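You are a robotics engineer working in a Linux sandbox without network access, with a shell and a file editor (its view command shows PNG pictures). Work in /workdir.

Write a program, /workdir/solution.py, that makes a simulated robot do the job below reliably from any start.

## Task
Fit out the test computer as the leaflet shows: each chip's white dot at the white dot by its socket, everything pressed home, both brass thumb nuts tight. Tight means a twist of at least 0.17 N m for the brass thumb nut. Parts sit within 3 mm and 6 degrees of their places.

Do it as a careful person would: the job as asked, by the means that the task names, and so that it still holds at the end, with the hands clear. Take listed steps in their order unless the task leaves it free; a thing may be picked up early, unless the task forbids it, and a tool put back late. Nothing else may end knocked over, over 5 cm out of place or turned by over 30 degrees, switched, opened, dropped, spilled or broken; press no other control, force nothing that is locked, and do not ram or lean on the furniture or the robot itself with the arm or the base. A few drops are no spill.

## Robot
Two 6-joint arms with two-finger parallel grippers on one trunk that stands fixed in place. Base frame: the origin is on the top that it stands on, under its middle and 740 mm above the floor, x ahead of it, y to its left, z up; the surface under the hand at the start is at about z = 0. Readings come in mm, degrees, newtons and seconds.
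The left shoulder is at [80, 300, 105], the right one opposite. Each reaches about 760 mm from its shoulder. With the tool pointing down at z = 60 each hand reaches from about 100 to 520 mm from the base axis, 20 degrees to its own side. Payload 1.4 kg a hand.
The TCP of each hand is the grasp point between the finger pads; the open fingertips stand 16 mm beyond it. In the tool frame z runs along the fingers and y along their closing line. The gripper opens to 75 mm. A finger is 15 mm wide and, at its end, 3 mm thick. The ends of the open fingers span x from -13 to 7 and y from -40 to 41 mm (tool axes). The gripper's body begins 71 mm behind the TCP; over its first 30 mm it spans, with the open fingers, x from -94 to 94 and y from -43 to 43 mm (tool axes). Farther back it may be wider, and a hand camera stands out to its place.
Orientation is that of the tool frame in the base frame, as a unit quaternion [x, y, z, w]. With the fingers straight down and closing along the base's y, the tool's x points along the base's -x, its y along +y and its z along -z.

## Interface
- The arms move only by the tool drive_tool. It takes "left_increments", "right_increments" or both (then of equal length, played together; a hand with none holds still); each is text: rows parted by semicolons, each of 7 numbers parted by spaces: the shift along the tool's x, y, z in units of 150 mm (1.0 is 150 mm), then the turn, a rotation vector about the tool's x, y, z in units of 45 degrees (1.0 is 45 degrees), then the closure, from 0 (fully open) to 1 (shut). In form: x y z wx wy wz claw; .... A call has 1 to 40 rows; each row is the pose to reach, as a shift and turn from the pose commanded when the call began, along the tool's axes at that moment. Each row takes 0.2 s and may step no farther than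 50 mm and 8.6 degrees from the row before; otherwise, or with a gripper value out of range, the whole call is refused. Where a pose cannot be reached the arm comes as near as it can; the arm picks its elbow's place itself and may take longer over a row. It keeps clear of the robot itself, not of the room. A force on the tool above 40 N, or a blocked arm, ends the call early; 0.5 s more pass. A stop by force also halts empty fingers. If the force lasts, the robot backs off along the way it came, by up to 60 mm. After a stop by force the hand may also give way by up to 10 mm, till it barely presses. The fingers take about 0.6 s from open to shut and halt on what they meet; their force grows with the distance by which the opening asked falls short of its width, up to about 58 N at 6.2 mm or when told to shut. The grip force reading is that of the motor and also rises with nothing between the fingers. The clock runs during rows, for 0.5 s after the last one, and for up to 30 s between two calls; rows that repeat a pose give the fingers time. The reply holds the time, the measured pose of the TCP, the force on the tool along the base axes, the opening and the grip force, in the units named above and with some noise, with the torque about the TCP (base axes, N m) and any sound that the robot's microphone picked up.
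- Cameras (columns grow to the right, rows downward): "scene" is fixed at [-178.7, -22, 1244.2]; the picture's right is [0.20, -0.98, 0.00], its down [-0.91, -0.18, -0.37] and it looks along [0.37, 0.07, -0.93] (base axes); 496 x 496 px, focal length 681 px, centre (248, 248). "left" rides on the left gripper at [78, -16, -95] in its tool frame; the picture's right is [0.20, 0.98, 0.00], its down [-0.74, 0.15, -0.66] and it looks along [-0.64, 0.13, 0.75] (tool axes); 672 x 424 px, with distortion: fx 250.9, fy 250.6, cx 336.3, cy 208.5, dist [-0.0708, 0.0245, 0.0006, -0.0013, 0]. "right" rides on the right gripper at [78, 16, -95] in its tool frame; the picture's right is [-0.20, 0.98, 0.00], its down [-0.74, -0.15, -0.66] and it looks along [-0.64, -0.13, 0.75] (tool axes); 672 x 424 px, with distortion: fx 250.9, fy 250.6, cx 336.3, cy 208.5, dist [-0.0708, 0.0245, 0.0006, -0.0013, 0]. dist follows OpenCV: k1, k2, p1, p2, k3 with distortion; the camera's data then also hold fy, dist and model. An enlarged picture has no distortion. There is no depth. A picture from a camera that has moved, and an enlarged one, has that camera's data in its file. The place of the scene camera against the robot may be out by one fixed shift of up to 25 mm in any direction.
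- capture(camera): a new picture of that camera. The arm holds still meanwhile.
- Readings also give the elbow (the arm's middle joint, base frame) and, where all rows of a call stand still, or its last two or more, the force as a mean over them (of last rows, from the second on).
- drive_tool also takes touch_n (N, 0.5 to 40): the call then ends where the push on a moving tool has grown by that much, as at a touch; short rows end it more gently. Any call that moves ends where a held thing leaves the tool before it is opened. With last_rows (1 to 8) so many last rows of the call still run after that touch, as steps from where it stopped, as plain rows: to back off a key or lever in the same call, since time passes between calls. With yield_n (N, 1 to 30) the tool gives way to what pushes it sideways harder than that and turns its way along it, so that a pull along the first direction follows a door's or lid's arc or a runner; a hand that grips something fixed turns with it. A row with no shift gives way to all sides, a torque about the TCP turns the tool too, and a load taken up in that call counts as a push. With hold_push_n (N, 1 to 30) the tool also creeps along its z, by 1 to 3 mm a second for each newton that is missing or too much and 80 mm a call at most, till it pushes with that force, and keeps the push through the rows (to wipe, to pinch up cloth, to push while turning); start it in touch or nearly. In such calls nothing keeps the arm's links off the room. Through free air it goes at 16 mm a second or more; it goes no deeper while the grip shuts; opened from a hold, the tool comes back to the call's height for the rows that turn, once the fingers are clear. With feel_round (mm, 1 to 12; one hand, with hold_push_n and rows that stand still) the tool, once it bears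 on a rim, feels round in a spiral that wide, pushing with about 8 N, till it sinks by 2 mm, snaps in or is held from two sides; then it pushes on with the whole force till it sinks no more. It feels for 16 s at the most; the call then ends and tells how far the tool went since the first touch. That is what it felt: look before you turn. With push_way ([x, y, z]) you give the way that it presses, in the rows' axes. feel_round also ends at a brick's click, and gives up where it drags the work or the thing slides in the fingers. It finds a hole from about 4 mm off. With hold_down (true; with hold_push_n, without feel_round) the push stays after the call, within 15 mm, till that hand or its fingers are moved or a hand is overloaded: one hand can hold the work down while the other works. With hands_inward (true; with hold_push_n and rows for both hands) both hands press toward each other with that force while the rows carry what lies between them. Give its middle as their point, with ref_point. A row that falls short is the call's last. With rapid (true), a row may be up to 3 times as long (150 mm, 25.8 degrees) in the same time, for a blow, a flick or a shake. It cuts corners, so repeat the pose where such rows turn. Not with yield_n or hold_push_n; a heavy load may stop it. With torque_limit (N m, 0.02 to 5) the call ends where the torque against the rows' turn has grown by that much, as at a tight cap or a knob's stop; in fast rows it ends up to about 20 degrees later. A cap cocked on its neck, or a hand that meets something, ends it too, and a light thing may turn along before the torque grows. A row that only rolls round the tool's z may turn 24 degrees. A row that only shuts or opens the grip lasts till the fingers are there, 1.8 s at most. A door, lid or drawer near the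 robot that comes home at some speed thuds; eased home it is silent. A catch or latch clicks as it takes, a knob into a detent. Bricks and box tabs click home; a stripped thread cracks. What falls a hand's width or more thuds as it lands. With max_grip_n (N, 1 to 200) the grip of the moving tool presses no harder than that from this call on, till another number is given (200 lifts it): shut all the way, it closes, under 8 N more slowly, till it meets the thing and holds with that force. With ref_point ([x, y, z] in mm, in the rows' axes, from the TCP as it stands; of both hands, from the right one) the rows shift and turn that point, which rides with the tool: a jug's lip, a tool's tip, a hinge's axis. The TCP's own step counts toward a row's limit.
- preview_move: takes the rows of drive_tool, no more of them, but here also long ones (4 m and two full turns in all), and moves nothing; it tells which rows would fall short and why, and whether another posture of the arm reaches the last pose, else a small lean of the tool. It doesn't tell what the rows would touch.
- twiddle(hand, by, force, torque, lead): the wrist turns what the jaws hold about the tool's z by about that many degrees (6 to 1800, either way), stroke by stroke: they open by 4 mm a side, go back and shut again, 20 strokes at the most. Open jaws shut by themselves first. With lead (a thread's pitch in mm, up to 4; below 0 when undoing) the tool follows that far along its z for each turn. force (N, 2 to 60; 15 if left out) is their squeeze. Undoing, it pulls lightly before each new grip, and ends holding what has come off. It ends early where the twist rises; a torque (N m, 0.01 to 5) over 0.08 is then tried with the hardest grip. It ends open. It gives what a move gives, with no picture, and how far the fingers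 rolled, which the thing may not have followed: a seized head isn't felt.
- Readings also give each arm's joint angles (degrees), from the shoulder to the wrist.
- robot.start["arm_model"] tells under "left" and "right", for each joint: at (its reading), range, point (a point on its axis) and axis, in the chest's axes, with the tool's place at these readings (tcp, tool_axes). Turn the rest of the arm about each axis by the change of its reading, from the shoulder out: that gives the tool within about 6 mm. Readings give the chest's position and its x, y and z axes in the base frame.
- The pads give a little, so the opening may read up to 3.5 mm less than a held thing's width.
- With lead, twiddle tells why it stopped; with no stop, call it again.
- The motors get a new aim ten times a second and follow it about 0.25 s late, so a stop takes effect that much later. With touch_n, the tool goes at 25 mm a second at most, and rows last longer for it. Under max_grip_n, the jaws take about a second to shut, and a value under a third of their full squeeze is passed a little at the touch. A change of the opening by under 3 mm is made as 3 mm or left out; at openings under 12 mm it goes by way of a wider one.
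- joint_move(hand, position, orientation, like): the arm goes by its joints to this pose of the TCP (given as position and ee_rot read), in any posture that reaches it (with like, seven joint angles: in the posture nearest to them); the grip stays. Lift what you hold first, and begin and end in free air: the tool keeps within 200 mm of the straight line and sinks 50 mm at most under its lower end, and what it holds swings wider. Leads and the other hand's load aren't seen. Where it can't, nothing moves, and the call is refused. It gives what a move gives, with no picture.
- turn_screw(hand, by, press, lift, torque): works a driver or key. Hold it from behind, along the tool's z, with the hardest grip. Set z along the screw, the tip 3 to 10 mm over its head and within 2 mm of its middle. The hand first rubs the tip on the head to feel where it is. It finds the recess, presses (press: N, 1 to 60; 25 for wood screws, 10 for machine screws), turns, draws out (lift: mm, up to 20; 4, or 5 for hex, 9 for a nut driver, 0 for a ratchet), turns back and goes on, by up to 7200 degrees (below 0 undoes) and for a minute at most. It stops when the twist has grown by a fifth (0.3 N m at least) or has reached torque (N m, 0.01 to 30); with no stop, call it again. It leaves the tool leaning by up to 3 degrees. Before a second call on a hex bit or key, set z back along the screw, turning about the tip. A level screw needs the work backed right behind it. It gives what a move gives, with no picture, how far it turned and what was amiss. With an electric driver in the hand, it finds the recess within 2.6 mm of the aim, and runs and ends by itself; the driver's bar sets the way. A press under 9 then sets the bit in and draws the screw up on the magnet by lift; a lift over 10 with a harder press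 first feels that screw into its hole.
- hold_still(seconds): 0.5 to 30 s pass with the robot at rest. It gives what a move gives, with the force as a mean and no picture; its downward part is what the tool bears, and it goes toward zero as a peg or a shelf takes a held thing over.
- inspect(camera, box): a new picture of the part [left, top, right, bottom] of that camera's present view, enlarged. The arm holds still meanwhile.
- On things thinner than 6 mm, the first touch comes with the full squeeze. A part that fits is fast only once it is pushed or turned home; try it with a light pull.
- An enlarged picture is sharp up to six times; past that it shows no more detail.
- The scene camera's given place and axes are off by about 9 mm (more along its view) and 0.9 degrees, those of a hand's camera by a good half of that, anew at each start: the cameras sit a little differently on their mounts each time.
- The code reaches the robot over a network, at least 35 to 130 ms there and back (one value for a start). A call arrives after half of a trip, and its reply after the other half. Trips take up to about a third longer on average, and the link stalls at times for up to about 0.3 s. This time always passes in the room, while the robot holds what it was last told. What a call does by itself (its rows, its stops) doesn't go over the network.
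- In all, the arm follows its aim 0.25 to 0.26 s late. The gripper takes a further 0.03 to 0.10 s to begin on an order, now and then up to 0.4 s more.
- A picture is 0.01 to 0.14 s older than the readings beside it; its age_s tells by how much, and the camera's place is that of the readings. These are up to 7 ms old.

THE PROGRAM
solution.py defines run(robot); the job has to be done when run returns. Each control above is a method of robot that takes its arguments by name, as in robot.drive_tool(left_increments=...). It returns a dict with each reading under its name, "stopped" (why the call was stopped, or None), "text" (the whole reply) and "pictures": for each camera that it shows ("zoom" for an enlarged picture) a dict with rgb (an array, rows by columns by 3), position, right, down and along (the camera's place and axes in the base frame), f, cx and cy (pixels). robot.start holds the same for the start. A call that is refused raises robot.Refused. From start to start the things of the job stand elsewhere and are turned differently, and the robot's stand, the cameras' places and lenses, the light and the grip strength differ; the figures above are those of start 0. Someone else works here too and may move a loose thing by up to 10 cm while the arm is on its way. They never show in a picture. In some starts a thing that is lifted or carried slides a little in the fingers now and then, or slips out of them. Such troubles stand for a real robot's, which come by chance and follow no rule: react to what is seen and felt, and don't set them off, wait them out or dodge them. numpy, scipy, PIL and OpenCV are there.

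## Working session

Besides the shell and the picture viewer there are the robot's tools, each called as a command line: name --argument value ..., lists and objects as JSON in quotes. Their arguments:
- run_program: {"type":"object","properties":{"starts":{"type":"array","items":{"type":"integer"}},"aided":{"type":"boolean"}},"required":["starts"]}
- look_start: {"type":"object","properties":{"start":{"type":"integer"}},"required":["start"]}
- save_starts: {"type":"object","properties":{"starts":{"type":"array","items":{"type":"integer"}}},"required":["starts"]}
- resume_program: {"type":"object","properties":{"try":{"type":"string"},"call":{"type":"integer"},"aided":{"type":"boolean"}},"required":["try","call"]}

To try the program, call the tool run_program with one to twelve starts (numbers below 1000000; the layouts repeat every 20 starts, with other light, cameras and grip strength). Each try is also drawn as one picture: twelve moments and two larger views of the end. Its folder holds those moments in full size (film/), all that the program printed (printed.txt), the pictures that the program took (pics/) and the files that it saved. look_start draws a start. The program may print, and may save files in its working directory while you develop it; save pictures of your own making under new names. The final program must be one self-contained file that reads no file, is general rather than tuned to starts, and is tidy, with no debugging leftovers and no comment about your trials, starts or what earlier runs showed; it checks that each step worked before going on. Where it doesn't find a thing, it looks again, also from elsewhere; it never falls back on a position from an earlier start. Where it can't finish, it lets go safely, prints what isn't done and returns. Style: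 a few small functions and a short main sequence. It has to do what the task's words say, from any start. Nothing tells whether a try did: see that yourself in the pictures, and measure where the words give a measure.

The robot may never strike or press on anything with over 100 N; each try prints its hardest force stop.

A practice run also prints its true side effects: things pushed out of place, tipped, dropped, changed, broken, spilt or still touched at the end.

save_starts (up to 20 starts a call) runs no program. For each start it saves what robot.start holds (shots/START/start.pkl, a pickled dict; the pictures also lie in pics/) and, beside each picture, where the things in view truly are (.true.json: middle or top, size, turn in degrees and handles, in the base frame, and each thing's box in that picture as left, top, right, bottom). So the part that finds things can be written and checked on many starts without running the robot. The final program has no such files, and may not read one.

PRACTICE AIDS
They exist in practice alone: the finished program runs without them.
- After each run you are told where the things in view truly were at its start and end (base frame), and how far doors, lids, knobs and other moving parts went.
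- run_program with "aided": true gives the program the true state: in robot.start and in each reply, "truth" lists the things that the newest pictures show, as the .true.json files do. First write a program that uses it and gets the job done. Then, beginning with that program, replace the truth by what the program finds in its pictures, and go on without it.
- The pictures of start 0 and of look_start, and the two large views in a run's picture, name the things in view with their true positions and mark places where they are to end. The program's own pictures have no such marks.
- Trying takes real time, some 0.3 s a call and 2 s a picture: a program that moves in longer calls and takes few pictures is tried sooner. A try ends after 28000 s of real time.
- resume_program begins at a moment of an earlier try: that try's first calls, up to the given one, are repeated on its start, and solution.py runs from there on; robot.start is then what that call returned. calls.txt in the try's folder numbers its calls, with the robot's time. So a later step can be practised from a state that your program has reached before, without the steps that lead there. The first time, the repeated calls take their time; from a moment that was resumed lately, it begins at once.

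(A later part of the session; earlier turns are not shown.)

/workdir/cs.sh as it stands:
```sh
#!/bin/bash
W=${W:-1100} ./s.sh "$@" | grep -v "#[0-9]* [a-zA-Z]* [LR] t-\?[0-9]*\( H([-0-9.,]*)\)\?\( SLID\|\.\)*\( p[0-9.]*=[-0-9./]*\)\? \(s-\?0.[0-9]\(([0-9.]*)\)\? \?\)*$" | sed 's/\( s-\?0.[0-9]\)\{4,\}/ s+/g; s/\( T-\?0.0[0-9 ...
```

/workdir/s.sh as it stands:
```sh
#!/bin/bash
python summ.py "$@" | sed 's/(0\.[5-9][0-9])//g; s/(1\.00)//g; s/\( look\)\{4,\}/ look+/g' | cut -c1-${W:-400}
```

View /workdir/runs/082_start201/film.png

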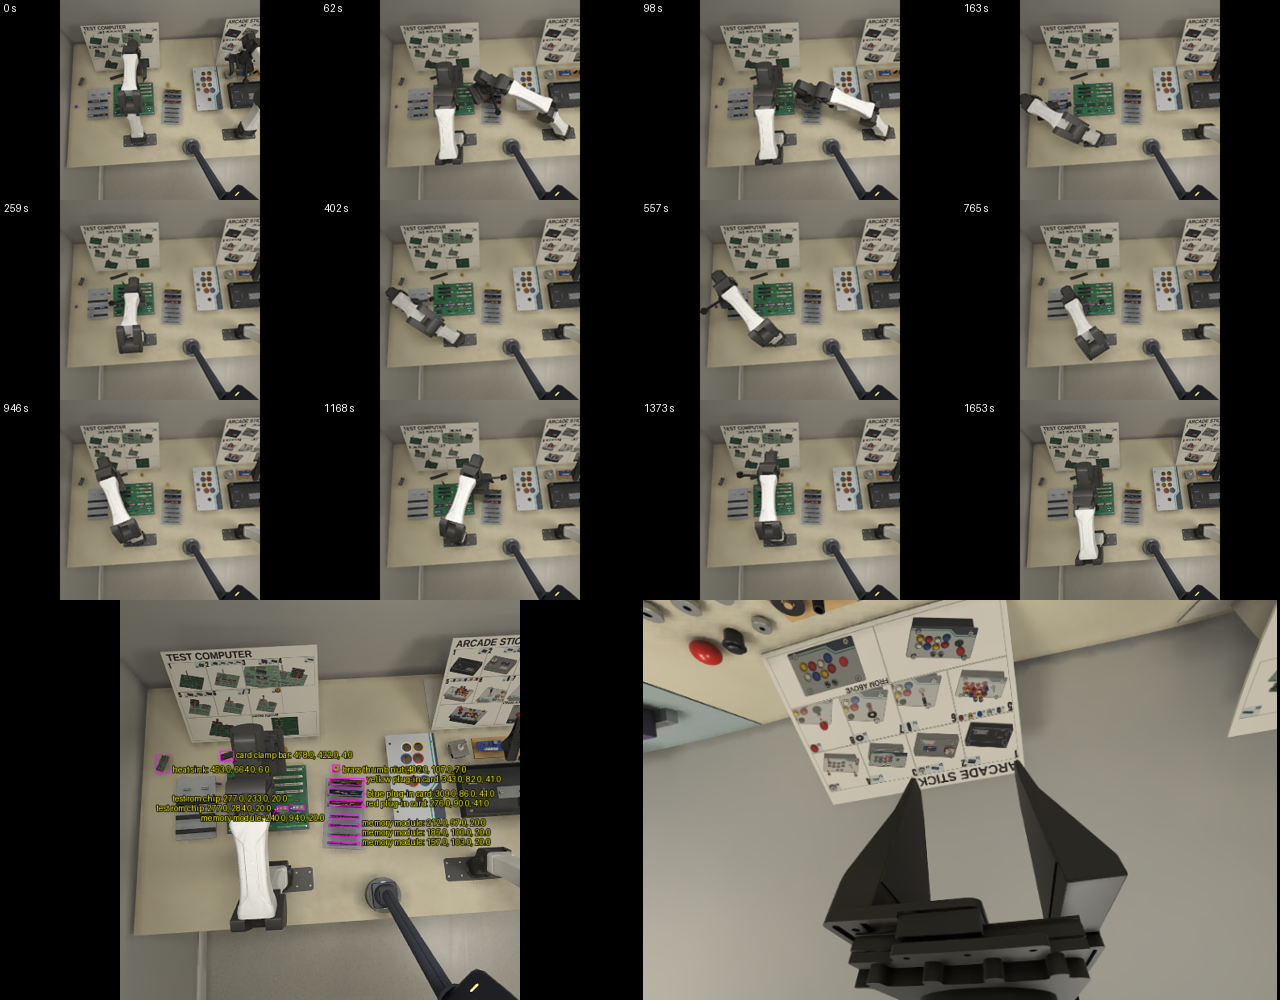

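```bash
cd /workdir && sed -n 120,200p dev.py; ls runs/082_start201/pics | sed -n '1,6p;890,900p'; cat runs/082_start201/pics/$(ls runs/082_start201/pics | grep json | tail -1); cat runs/082_start201/printed.txt | tail -5; grep -c inspect runs/082_start201/calls.txt; grep -n "joint_move" runs/082_start201/calls.txt | tr '\n' ' '
```

```text
    if T:
        t=min(T,key=lambda t:norm(t['centre']-c)); log('      held',(t['centre']-c).round(0),'tilt',t['tilt'],'est %.0f'%np.degrees(np.arccos((P@p.in_hand)[2,2])),'w',a.width,'F',a.force)
def truth(name):
    return [(t['centre'],t['foot_top_z'],t['yaw'],t['tilt']) for t in (ROBOT[0].truth or []) if name in t['name']]
G['truth']=truth
def checkpoint(): dump(CELL[0],'cell_%d.pkl'%ROBOT[0].n); log('CHECKPOINT')
def resume(robot,run,n):
    run='/workdir/runs/'+run; robot.n=n; cell=CELL[0]=undump(run,'cell_%d.pkl'%n,robot)
    cell.misses=[]; cell.searched=getattr(cell,'searched',set()); cell.dropped=[]; cell.setbacks=0; cell.chance=np.random.default_rng(0)
    for p in cell.parts: p.home=p.holder is cell.board
    for a in cell.arms: a.read(robot.start); a.drift=getattr(a,'drift',np.eye(4)); a.adrift=False
    return cell
def side_view(cell,arm,name):
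    other=cell.arms[arm is cell.arms[0]]; part=arm.held
    T=flat(270,-110 if arm.side=='right' else 110,135)@pose(turn=(0,170,0)); cell.travel(arm,arm.inverse(T)); part.pose=arm.tool@part.in_hand
    target=carry(part.pose,(0,0,part.kind.height/3)); J,st=viewpoints(other,target,(260,),Relief(cell.things(part)+[Thing(ROOM,cell.board.pose)])); C=other.forward(J)@other.mount
    k=np.argmax(abs((C[:,:3,3]-target)@part.pose[:3,1])/norm(C[:,:3,3]-target,axis=1)-norm(C[:,:3,3]-target,axis=1)/1000)
    home=other.inverse(other.told); other.drive(other.sweep([J[k]-other.offsets])); p=other.look(corners_of(part,20)); dump((light(p),part,arm.fingers(arm.tool)),name+'.pkl'); other.drive(other.sweep([home]))
def harness(robot,body):
    R=ROBOT[0]=Robot(robot); t=time.time(); c=time.process_time()
    try: body(R)
    except Exception: s=traceback.format_exc(); log(s); print(s[-700:])
    finally:
        dump(FITS,'fits.pkl'); dump(DRIVES,'drives.pkl'); dump(SEATED,'seated.pkl'); dump(CELL[0],'cell.pkl'); print('calls',R.n,'robot s %.0f real %.0f (in calls %.0f) cpu %.0f'%(R.t,time.time()-t,R.real,time.process_time()-c))
def show(run,idx,cols=3,size=(560,354),crop=False,f='/workdir/v/a.png',refit=False):
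    F=undump(run,'fits.pkl'); ims=[]
    for i in idx:
        d=F[i]; p=d['pic'].get(); m,s=d['motion'],d['score']
        if refit: r=_fit(p,d['things'],d['others'],d['doubt'],d['frame'],d['tries'],d['enough']); m,s=r.motion,r.score
        ims.append(label(overlay(p,[Thing(t.shape,m@t.pose) for t in d['things']],d['others'],2 if size[0]>680 or crop else 1,crop),f"#{i} c{p.call[0] if p.call else 0} {d['name']} {s:.2f}"))
    sheet(ims,cols,f,size)
def true_pose(t):
    c=np.array(t['centre']); return flat(c[0],c[1],t['foot_top_z'][0],t['yaw'])
KINDS={'processor chip':PROCESSOR,'video chip':VIDEO,'test rom chip':ROM,'clock chip':CLOCK,'heat sink':SINK,'blade fuse':FUSE,'memory module':MEMORY,'red plug-in card':CARDS[0],'yellow plug-in card':CARDS[1],'blue plug-in card':CARDS[2],'card clamp bar':BAR,'brass thumb nut':NUT}
def setup6(robot,arms=('left',)):
    cell=Cell(robot); cell.board.pose=find_board(cell.scene,[],(300,100),450,(10,10,.3,.1,.1,4))[1]
    for arm in cell.arms:
        if arm.side in arms:
            cell.calibrate(arm)
            if len(arms)>1: park(cell,arm)
    C=cell.board.pose@inv(flat(315,30,0,-90))@flat(0,2)
    return parts6(cell)
def parts6(cell):
    C=cell.board.pose@inv(flat(315,30,0,-90))@flat(0,2)
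    tray,rack=cell.holders=[Thing(TRAY,C@flat(248,262,0,-93)@flat(6.5,23.7)),Thing(RACK,C@flat(240,-208,0,-89)@flat(2.5,0))]
    L=[(PROCESSOR,flat(203,226,11.5,-93)),(VIDEO,flat(295,262,11.5,87)),(ROM,flat(251,290,11.5,-93)),(ROM,flat(207,300,11.5,87)),(CLOCK,flat(248,222,11.5,-93)),(SINK,flat(459,330,0,49)),(BAR,flat(451,63,0,92)),(NUT,flat(456,-52)),(NUT,flat(434,-195))]
    L+=[(LYING_FUSE,flat(x,y,0,a+90)@flat(-8.3,0)) for x,y,a in ((151,112,65),(147,27,143))]
    cell.parts=[Part(k,C@T,tray if i<5 else None) for i,(k,T) in enumerate(L)]
    cell.parts+=[Part(MEMORY,rack.pose@pose((0,-95+28*k,7.5),(2,0,0)),rack) for k in range(4)]+[Part(CARDS[c],rack.pose@pose((0,25+34*k,7.5),(1.5,0,0)),rack) for k,c in enumerate((0,2,1))]
    return cell
def park(cell,arm): cell.travel(arm,np.array([0,-20,85,70,90,0.]))
def show2(items,cols=4,size=(500,316),crop=True):
    ims=[]
    for run,i in items:
        run=glob.glob(f'/workdir/runs/{run}')[0]; d=fits_of(run)[i]; p=d['pic'].get()
        im=overlay(p,[Thing(t.shape,d['motion']@t.pose) for t in d['things']],d['others'],2 if crop else 1,crop)
        k=min(size[0]/im.shape[1],size[1]/im.shape[0]); ims.append(label(cv2.resize(im,None,fx=k,fy=k,interpolation=cv2.INTER_AREA if k<1 else cv2.INTER_CUBIC),f"{run.split('start')[1]}#{i} {d['name']} {d['score']:.2f}"))
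    sheet(ims,cols)
@functools.cache
def fits_of(run): return undump(run,'fits.pkl')
000_left.json
000_left.png
000_right.json
000_right.png
000_scene.json
000_scene.png
948_zoom.png
949_zoom.json
949_zoom.png
950_zoom.json
950_zoom.png
953_zoom.json
953_zoom.png
{"position": [329.3, 452.9, 185.9], "right": [-0.225, 0.9583, 0.1764], "down": [0.856, 0.1079, 0.5057], "along": [0.4656, 0.2647, -0.8445], "f": 777.2, "cx": 415.6, "cy": 464.2, "age_s": 0.03}Stopped: the fuse can't be fitted (the fuse is not where it was). Not fitted: fuse, heat sink, memory module, memory module, memory module, memory module, red card, yellow card, blue card, clamp bar, thumb nut, thumb nut.
445
29:29 57.6 s joint_move 57:57 103.7 s joint_move 262:262 456.6 s joint_move 446:446 793.0 s joint_move 505:505 897.6 s joint_move 562:562 1000.4 s joint_move 620:620 1111.5 s joint_move 674:674 1227.4 s joint_move 732:732 1334.9 s joint_move 789:789 1456.9 s joint_move 848:848 1570.9 s joint_move 
```

```bash
cd /workdir && cat > t105.py <<'E'
import sys,glob,cv2,numpy as np,os
run=sys.argv[1]; a,b=int(sys.argv[2]),int(sys.argv[3]); step=int(sys.argv[4]) if sys.argv[4:] else 1
fs=sorted([f for f in glob.glob(f'runs/{run}/pics/*_zoom.png') if a<=int(os.path.basename(f).split('_')[0])<=b],key=lambda f:int(os.path.basename(f).split('_')[0]))[::step][:42]
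ims=[]
for f in fs:
    im=cv2.resize(cv2.imread(f),(300,190),interpolation=cv2.INTER_AREA); cv2.putText(im,os.path.basename(f).split('_')[0],(3,16),0,.6,(0,255,255),2); ims.append(im)
while len(ims)%6: ims.append(np.zeros_like(ims[0]))
cv2.imwrite('v/a.png',np.vstack([np.hstack(ims[i:i+6]) for i in range(0,len(ims),6)])); print(len(fs))
E
python t105.py 082_start201 420 560
```

```text
42
```

View /workdir/v/a.png

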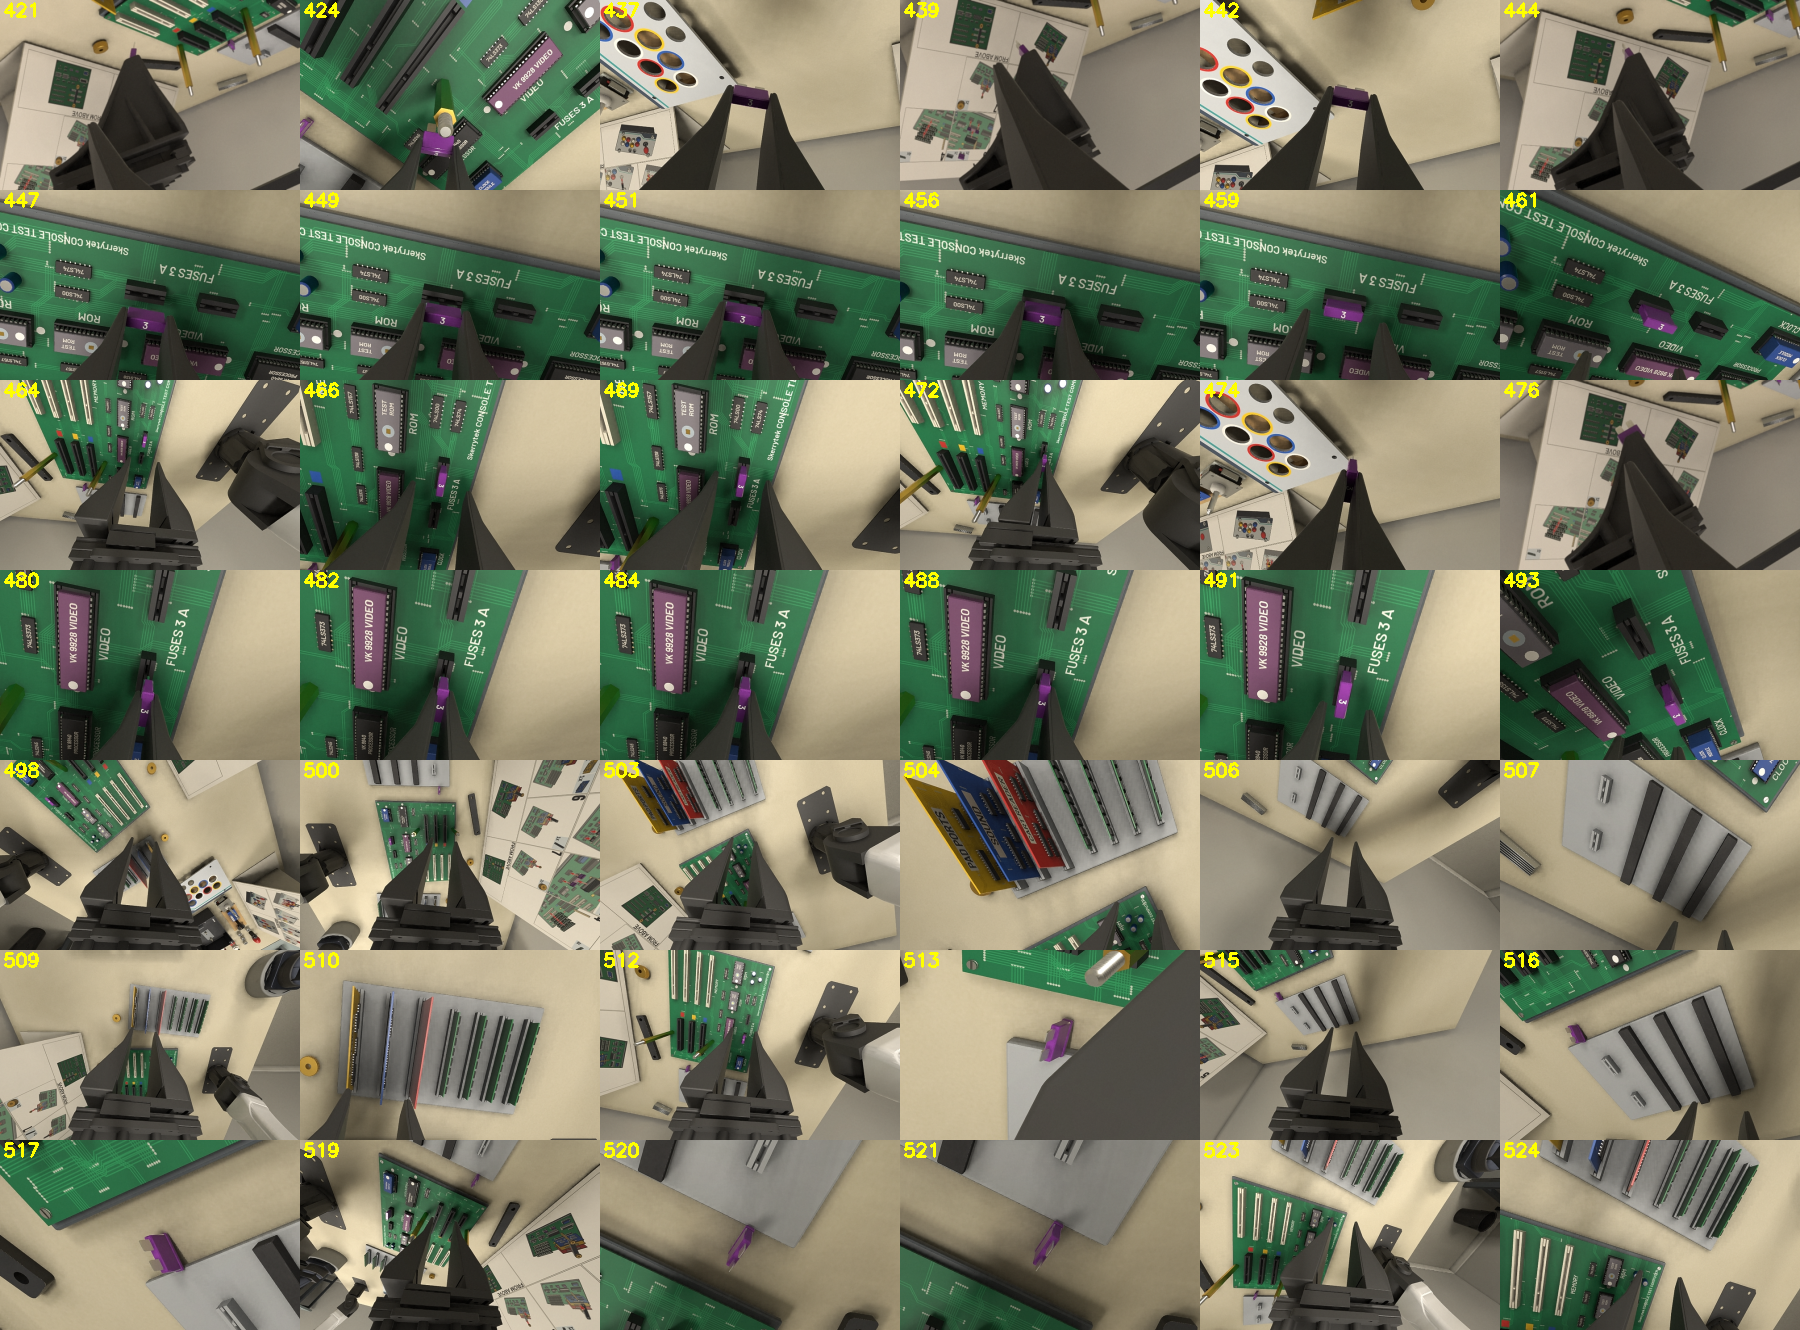

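```bash
cd /workdir && python t105.py 082_start201 325 424 && python - <<'E'
import cv2,numpy as np
ims=[cv2.imread(f'/workdir/runs/082_start201/pics/{n}_zoom.png') for n in (513,517,520)]
cv2.imwrite('/workdir/v/b.png',np.hstack([cv2.resize(i,(672,424)) for i in ims]))
E
```

```text
34
```

View /workdir/v/a.png

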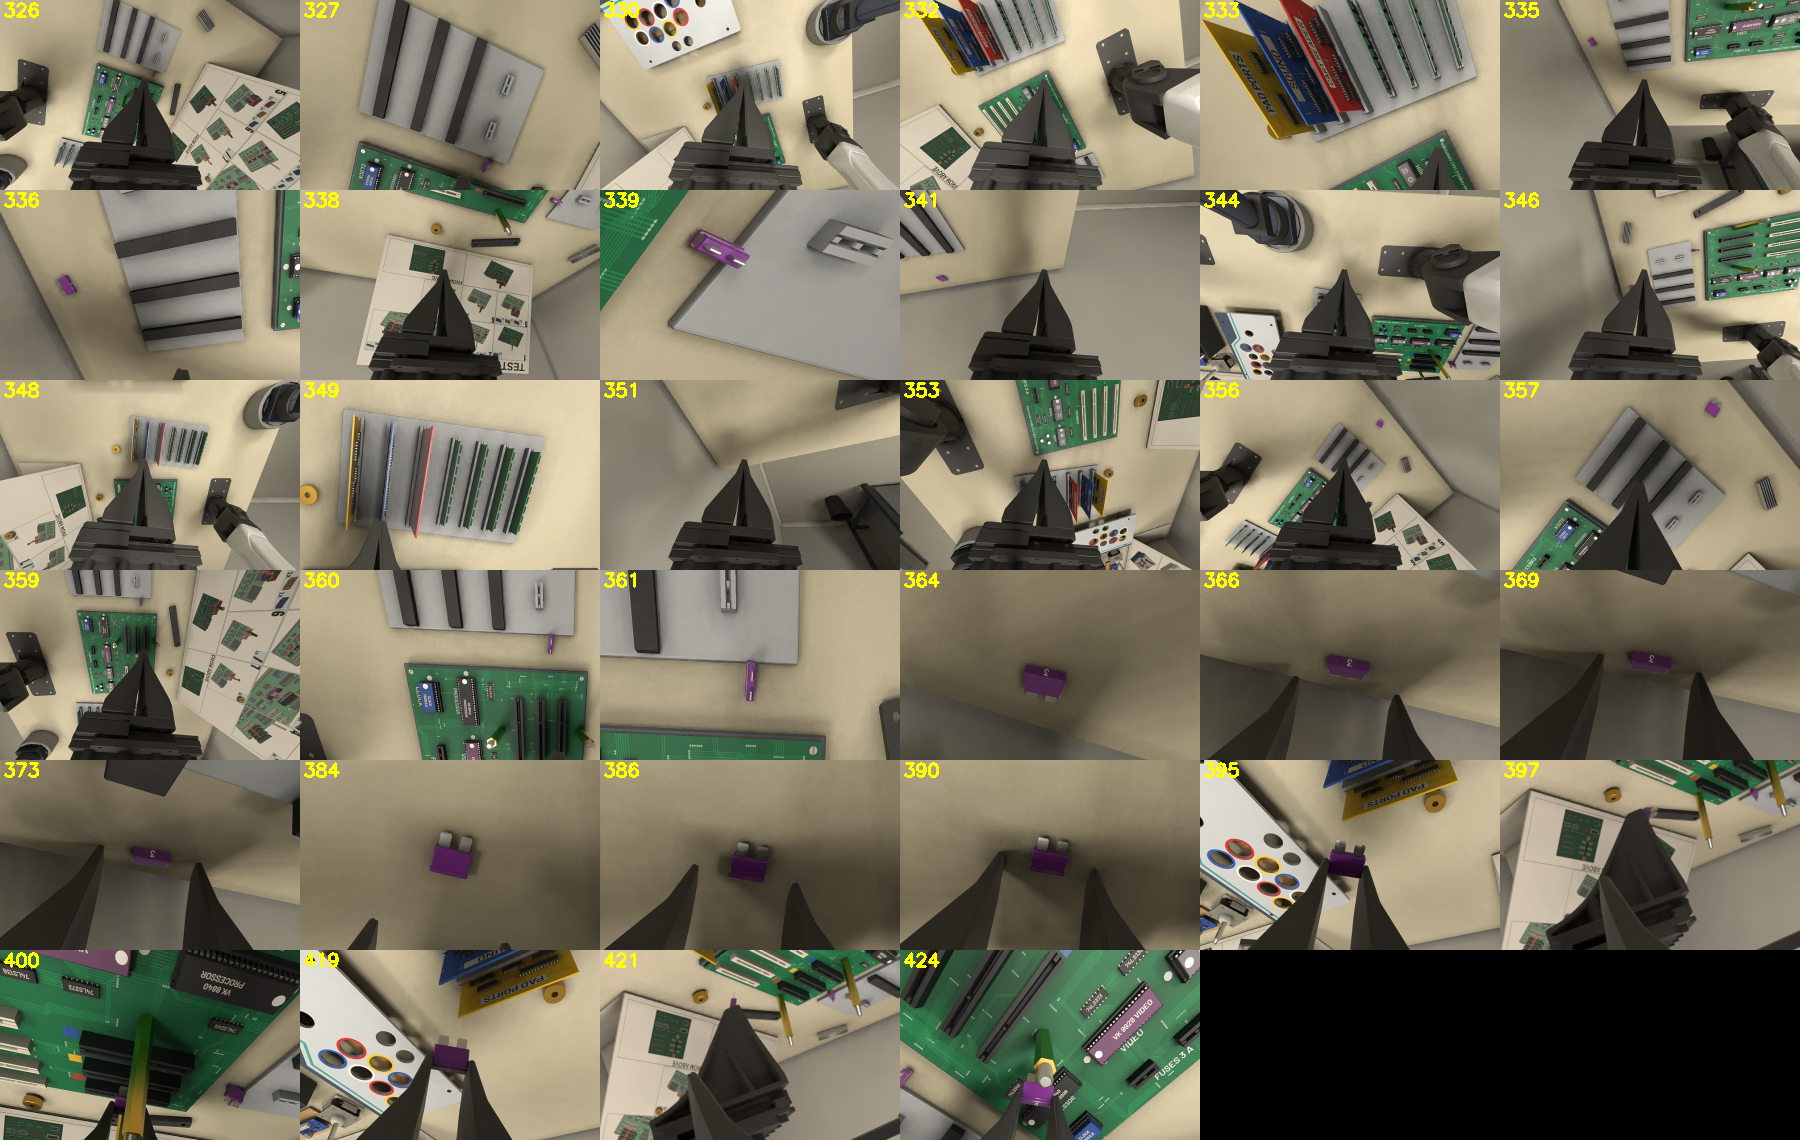

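View /workdir/v/b.png

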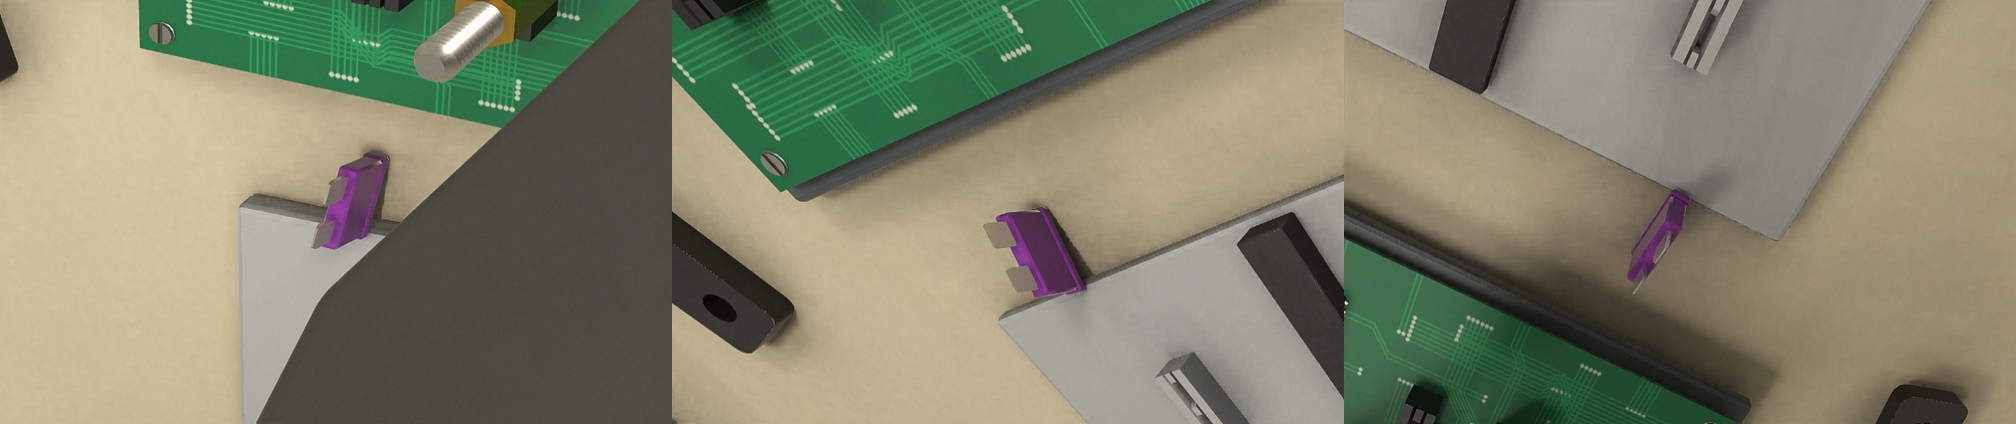

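```bash
cd /workdir && python t105.py 082_start201 285 326 && sed -n '258,300p' runs/082_start201/calls.txt | tr '\n' ';'; W=900 ./cs.sh '0[78]*_start*[02468]1' | grep "==\|fuse" | cut -c1-330
```

```text
17
258 447.7 s inspect;259 449.9 s drive_tool;260 451.2 s drive_tool;261 455.8 s drive_tool;262 456.6 s joint_move;263 459.6 s drive_tool;264 462.2 s drive_tool;265 462.3 s inspect;266 467.4 s drive_tool;267 467.5 s inspect;268 467.7 s inspect;269 467.8 s inspect;270 472.2 s drive_tool;271 472.2 s inspect;272 472.4 s inspect;273 474.9 s drive_tool;274 475.0 s inspect;275 476.1 s drive_tool;276 484.7 s drive_tool;277 484.7 s inspect;278 484.9 s inspect;279 490.0 s drive_tool;280 490.0 s inspect;281 494.0 s drive_tool;282 494.0 s inspect;283 494.2 s inspect;284 496.9 s drive_tool;285 497.0 s inspect;286 497.2 s inspect;287 502.5 s drive_tool;288 502.5 s inspect;289 505.1 s drive_tool;290 505.2 s inspect;291 505.3 s inspect;292 509.6 s drive_tool;293 509.7 s inspect;294 509.8 s inspect;295 515.4 s drive_tool;296 515.5 s inspect;297 515.7 s inspect;298 520.8 s drive_tool;299 520.9 s inspect;300 526.5 s drive_tool;== 070_start61
292 #5 fuse L(DRAG) t18 look look L(relay) t-0 L t-15 D(2.0,0.4) H(-0.6,0.2,-0.4) stood-63 H(-0.1,0.3,-3.0) stood-6 H(0.0,-0.0,0.1)... p20=-0.5/5.1 s0.4 L t-0 H(-0.6,-0.5,-0.4).... p20=0.6/5.4 s0.4
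425 #6 fuse L(relay) t-38 D(1.6,3.3) D(0.1,0.5) L t-0 D(2.6,2.0) D(0.5,0.4) H(-0.5,-0.4,5.5) stood-102 H(0.4,-1.6,4.7) stood-47 H(0.7,0.0,0.8) stood-1 H(0.1,-0.1,-0.2)... p20=0.0/5.0 s0.3
== 072_start81
276 #5 fuse L(DRAG) t27 look look L(relay) t-38 D(2.3,5.2) D(-0.2,0.4) L t-0 D(3.0,2.1) D(0.3,0.4) H(-0.2,-0.6,5.6) stood-102 H(0.5,-1.5,5.5) stood-48 H(0.5,0.3,0.9) stood-1 H(0.3,-0.4,0.1)... p20=-0.3/5.0 s0.5 L t-0 H(0.4,-0.3,0.2) SLID... p20=0.2/5.5 s-0.1
440 #6 fuse L(relay) t-15 D(-0.7,-0.7) L t-0 D(2.4,1.1) H(-0.1,-0.1,-0.6) stood-78 H(-0.8,-2.7,-7.1) stood-26 H(-1.1,-0.1,-4.4) stood-4 H(0.4,1.2,3.6).. SLID. p20=-0.9/5.4 s0.1
== 073_start101Traceback (most recent call last):
  File "/workdir/summ.py", line 6, in <module>
    for l in open(run+'/log.txt'):
             ~~~~^^^^^^^^^^^^^^^^
FileNotFoundError: [Errno 2] No such file or directory: '/workdir/runs/073_start101/log.txt'
```

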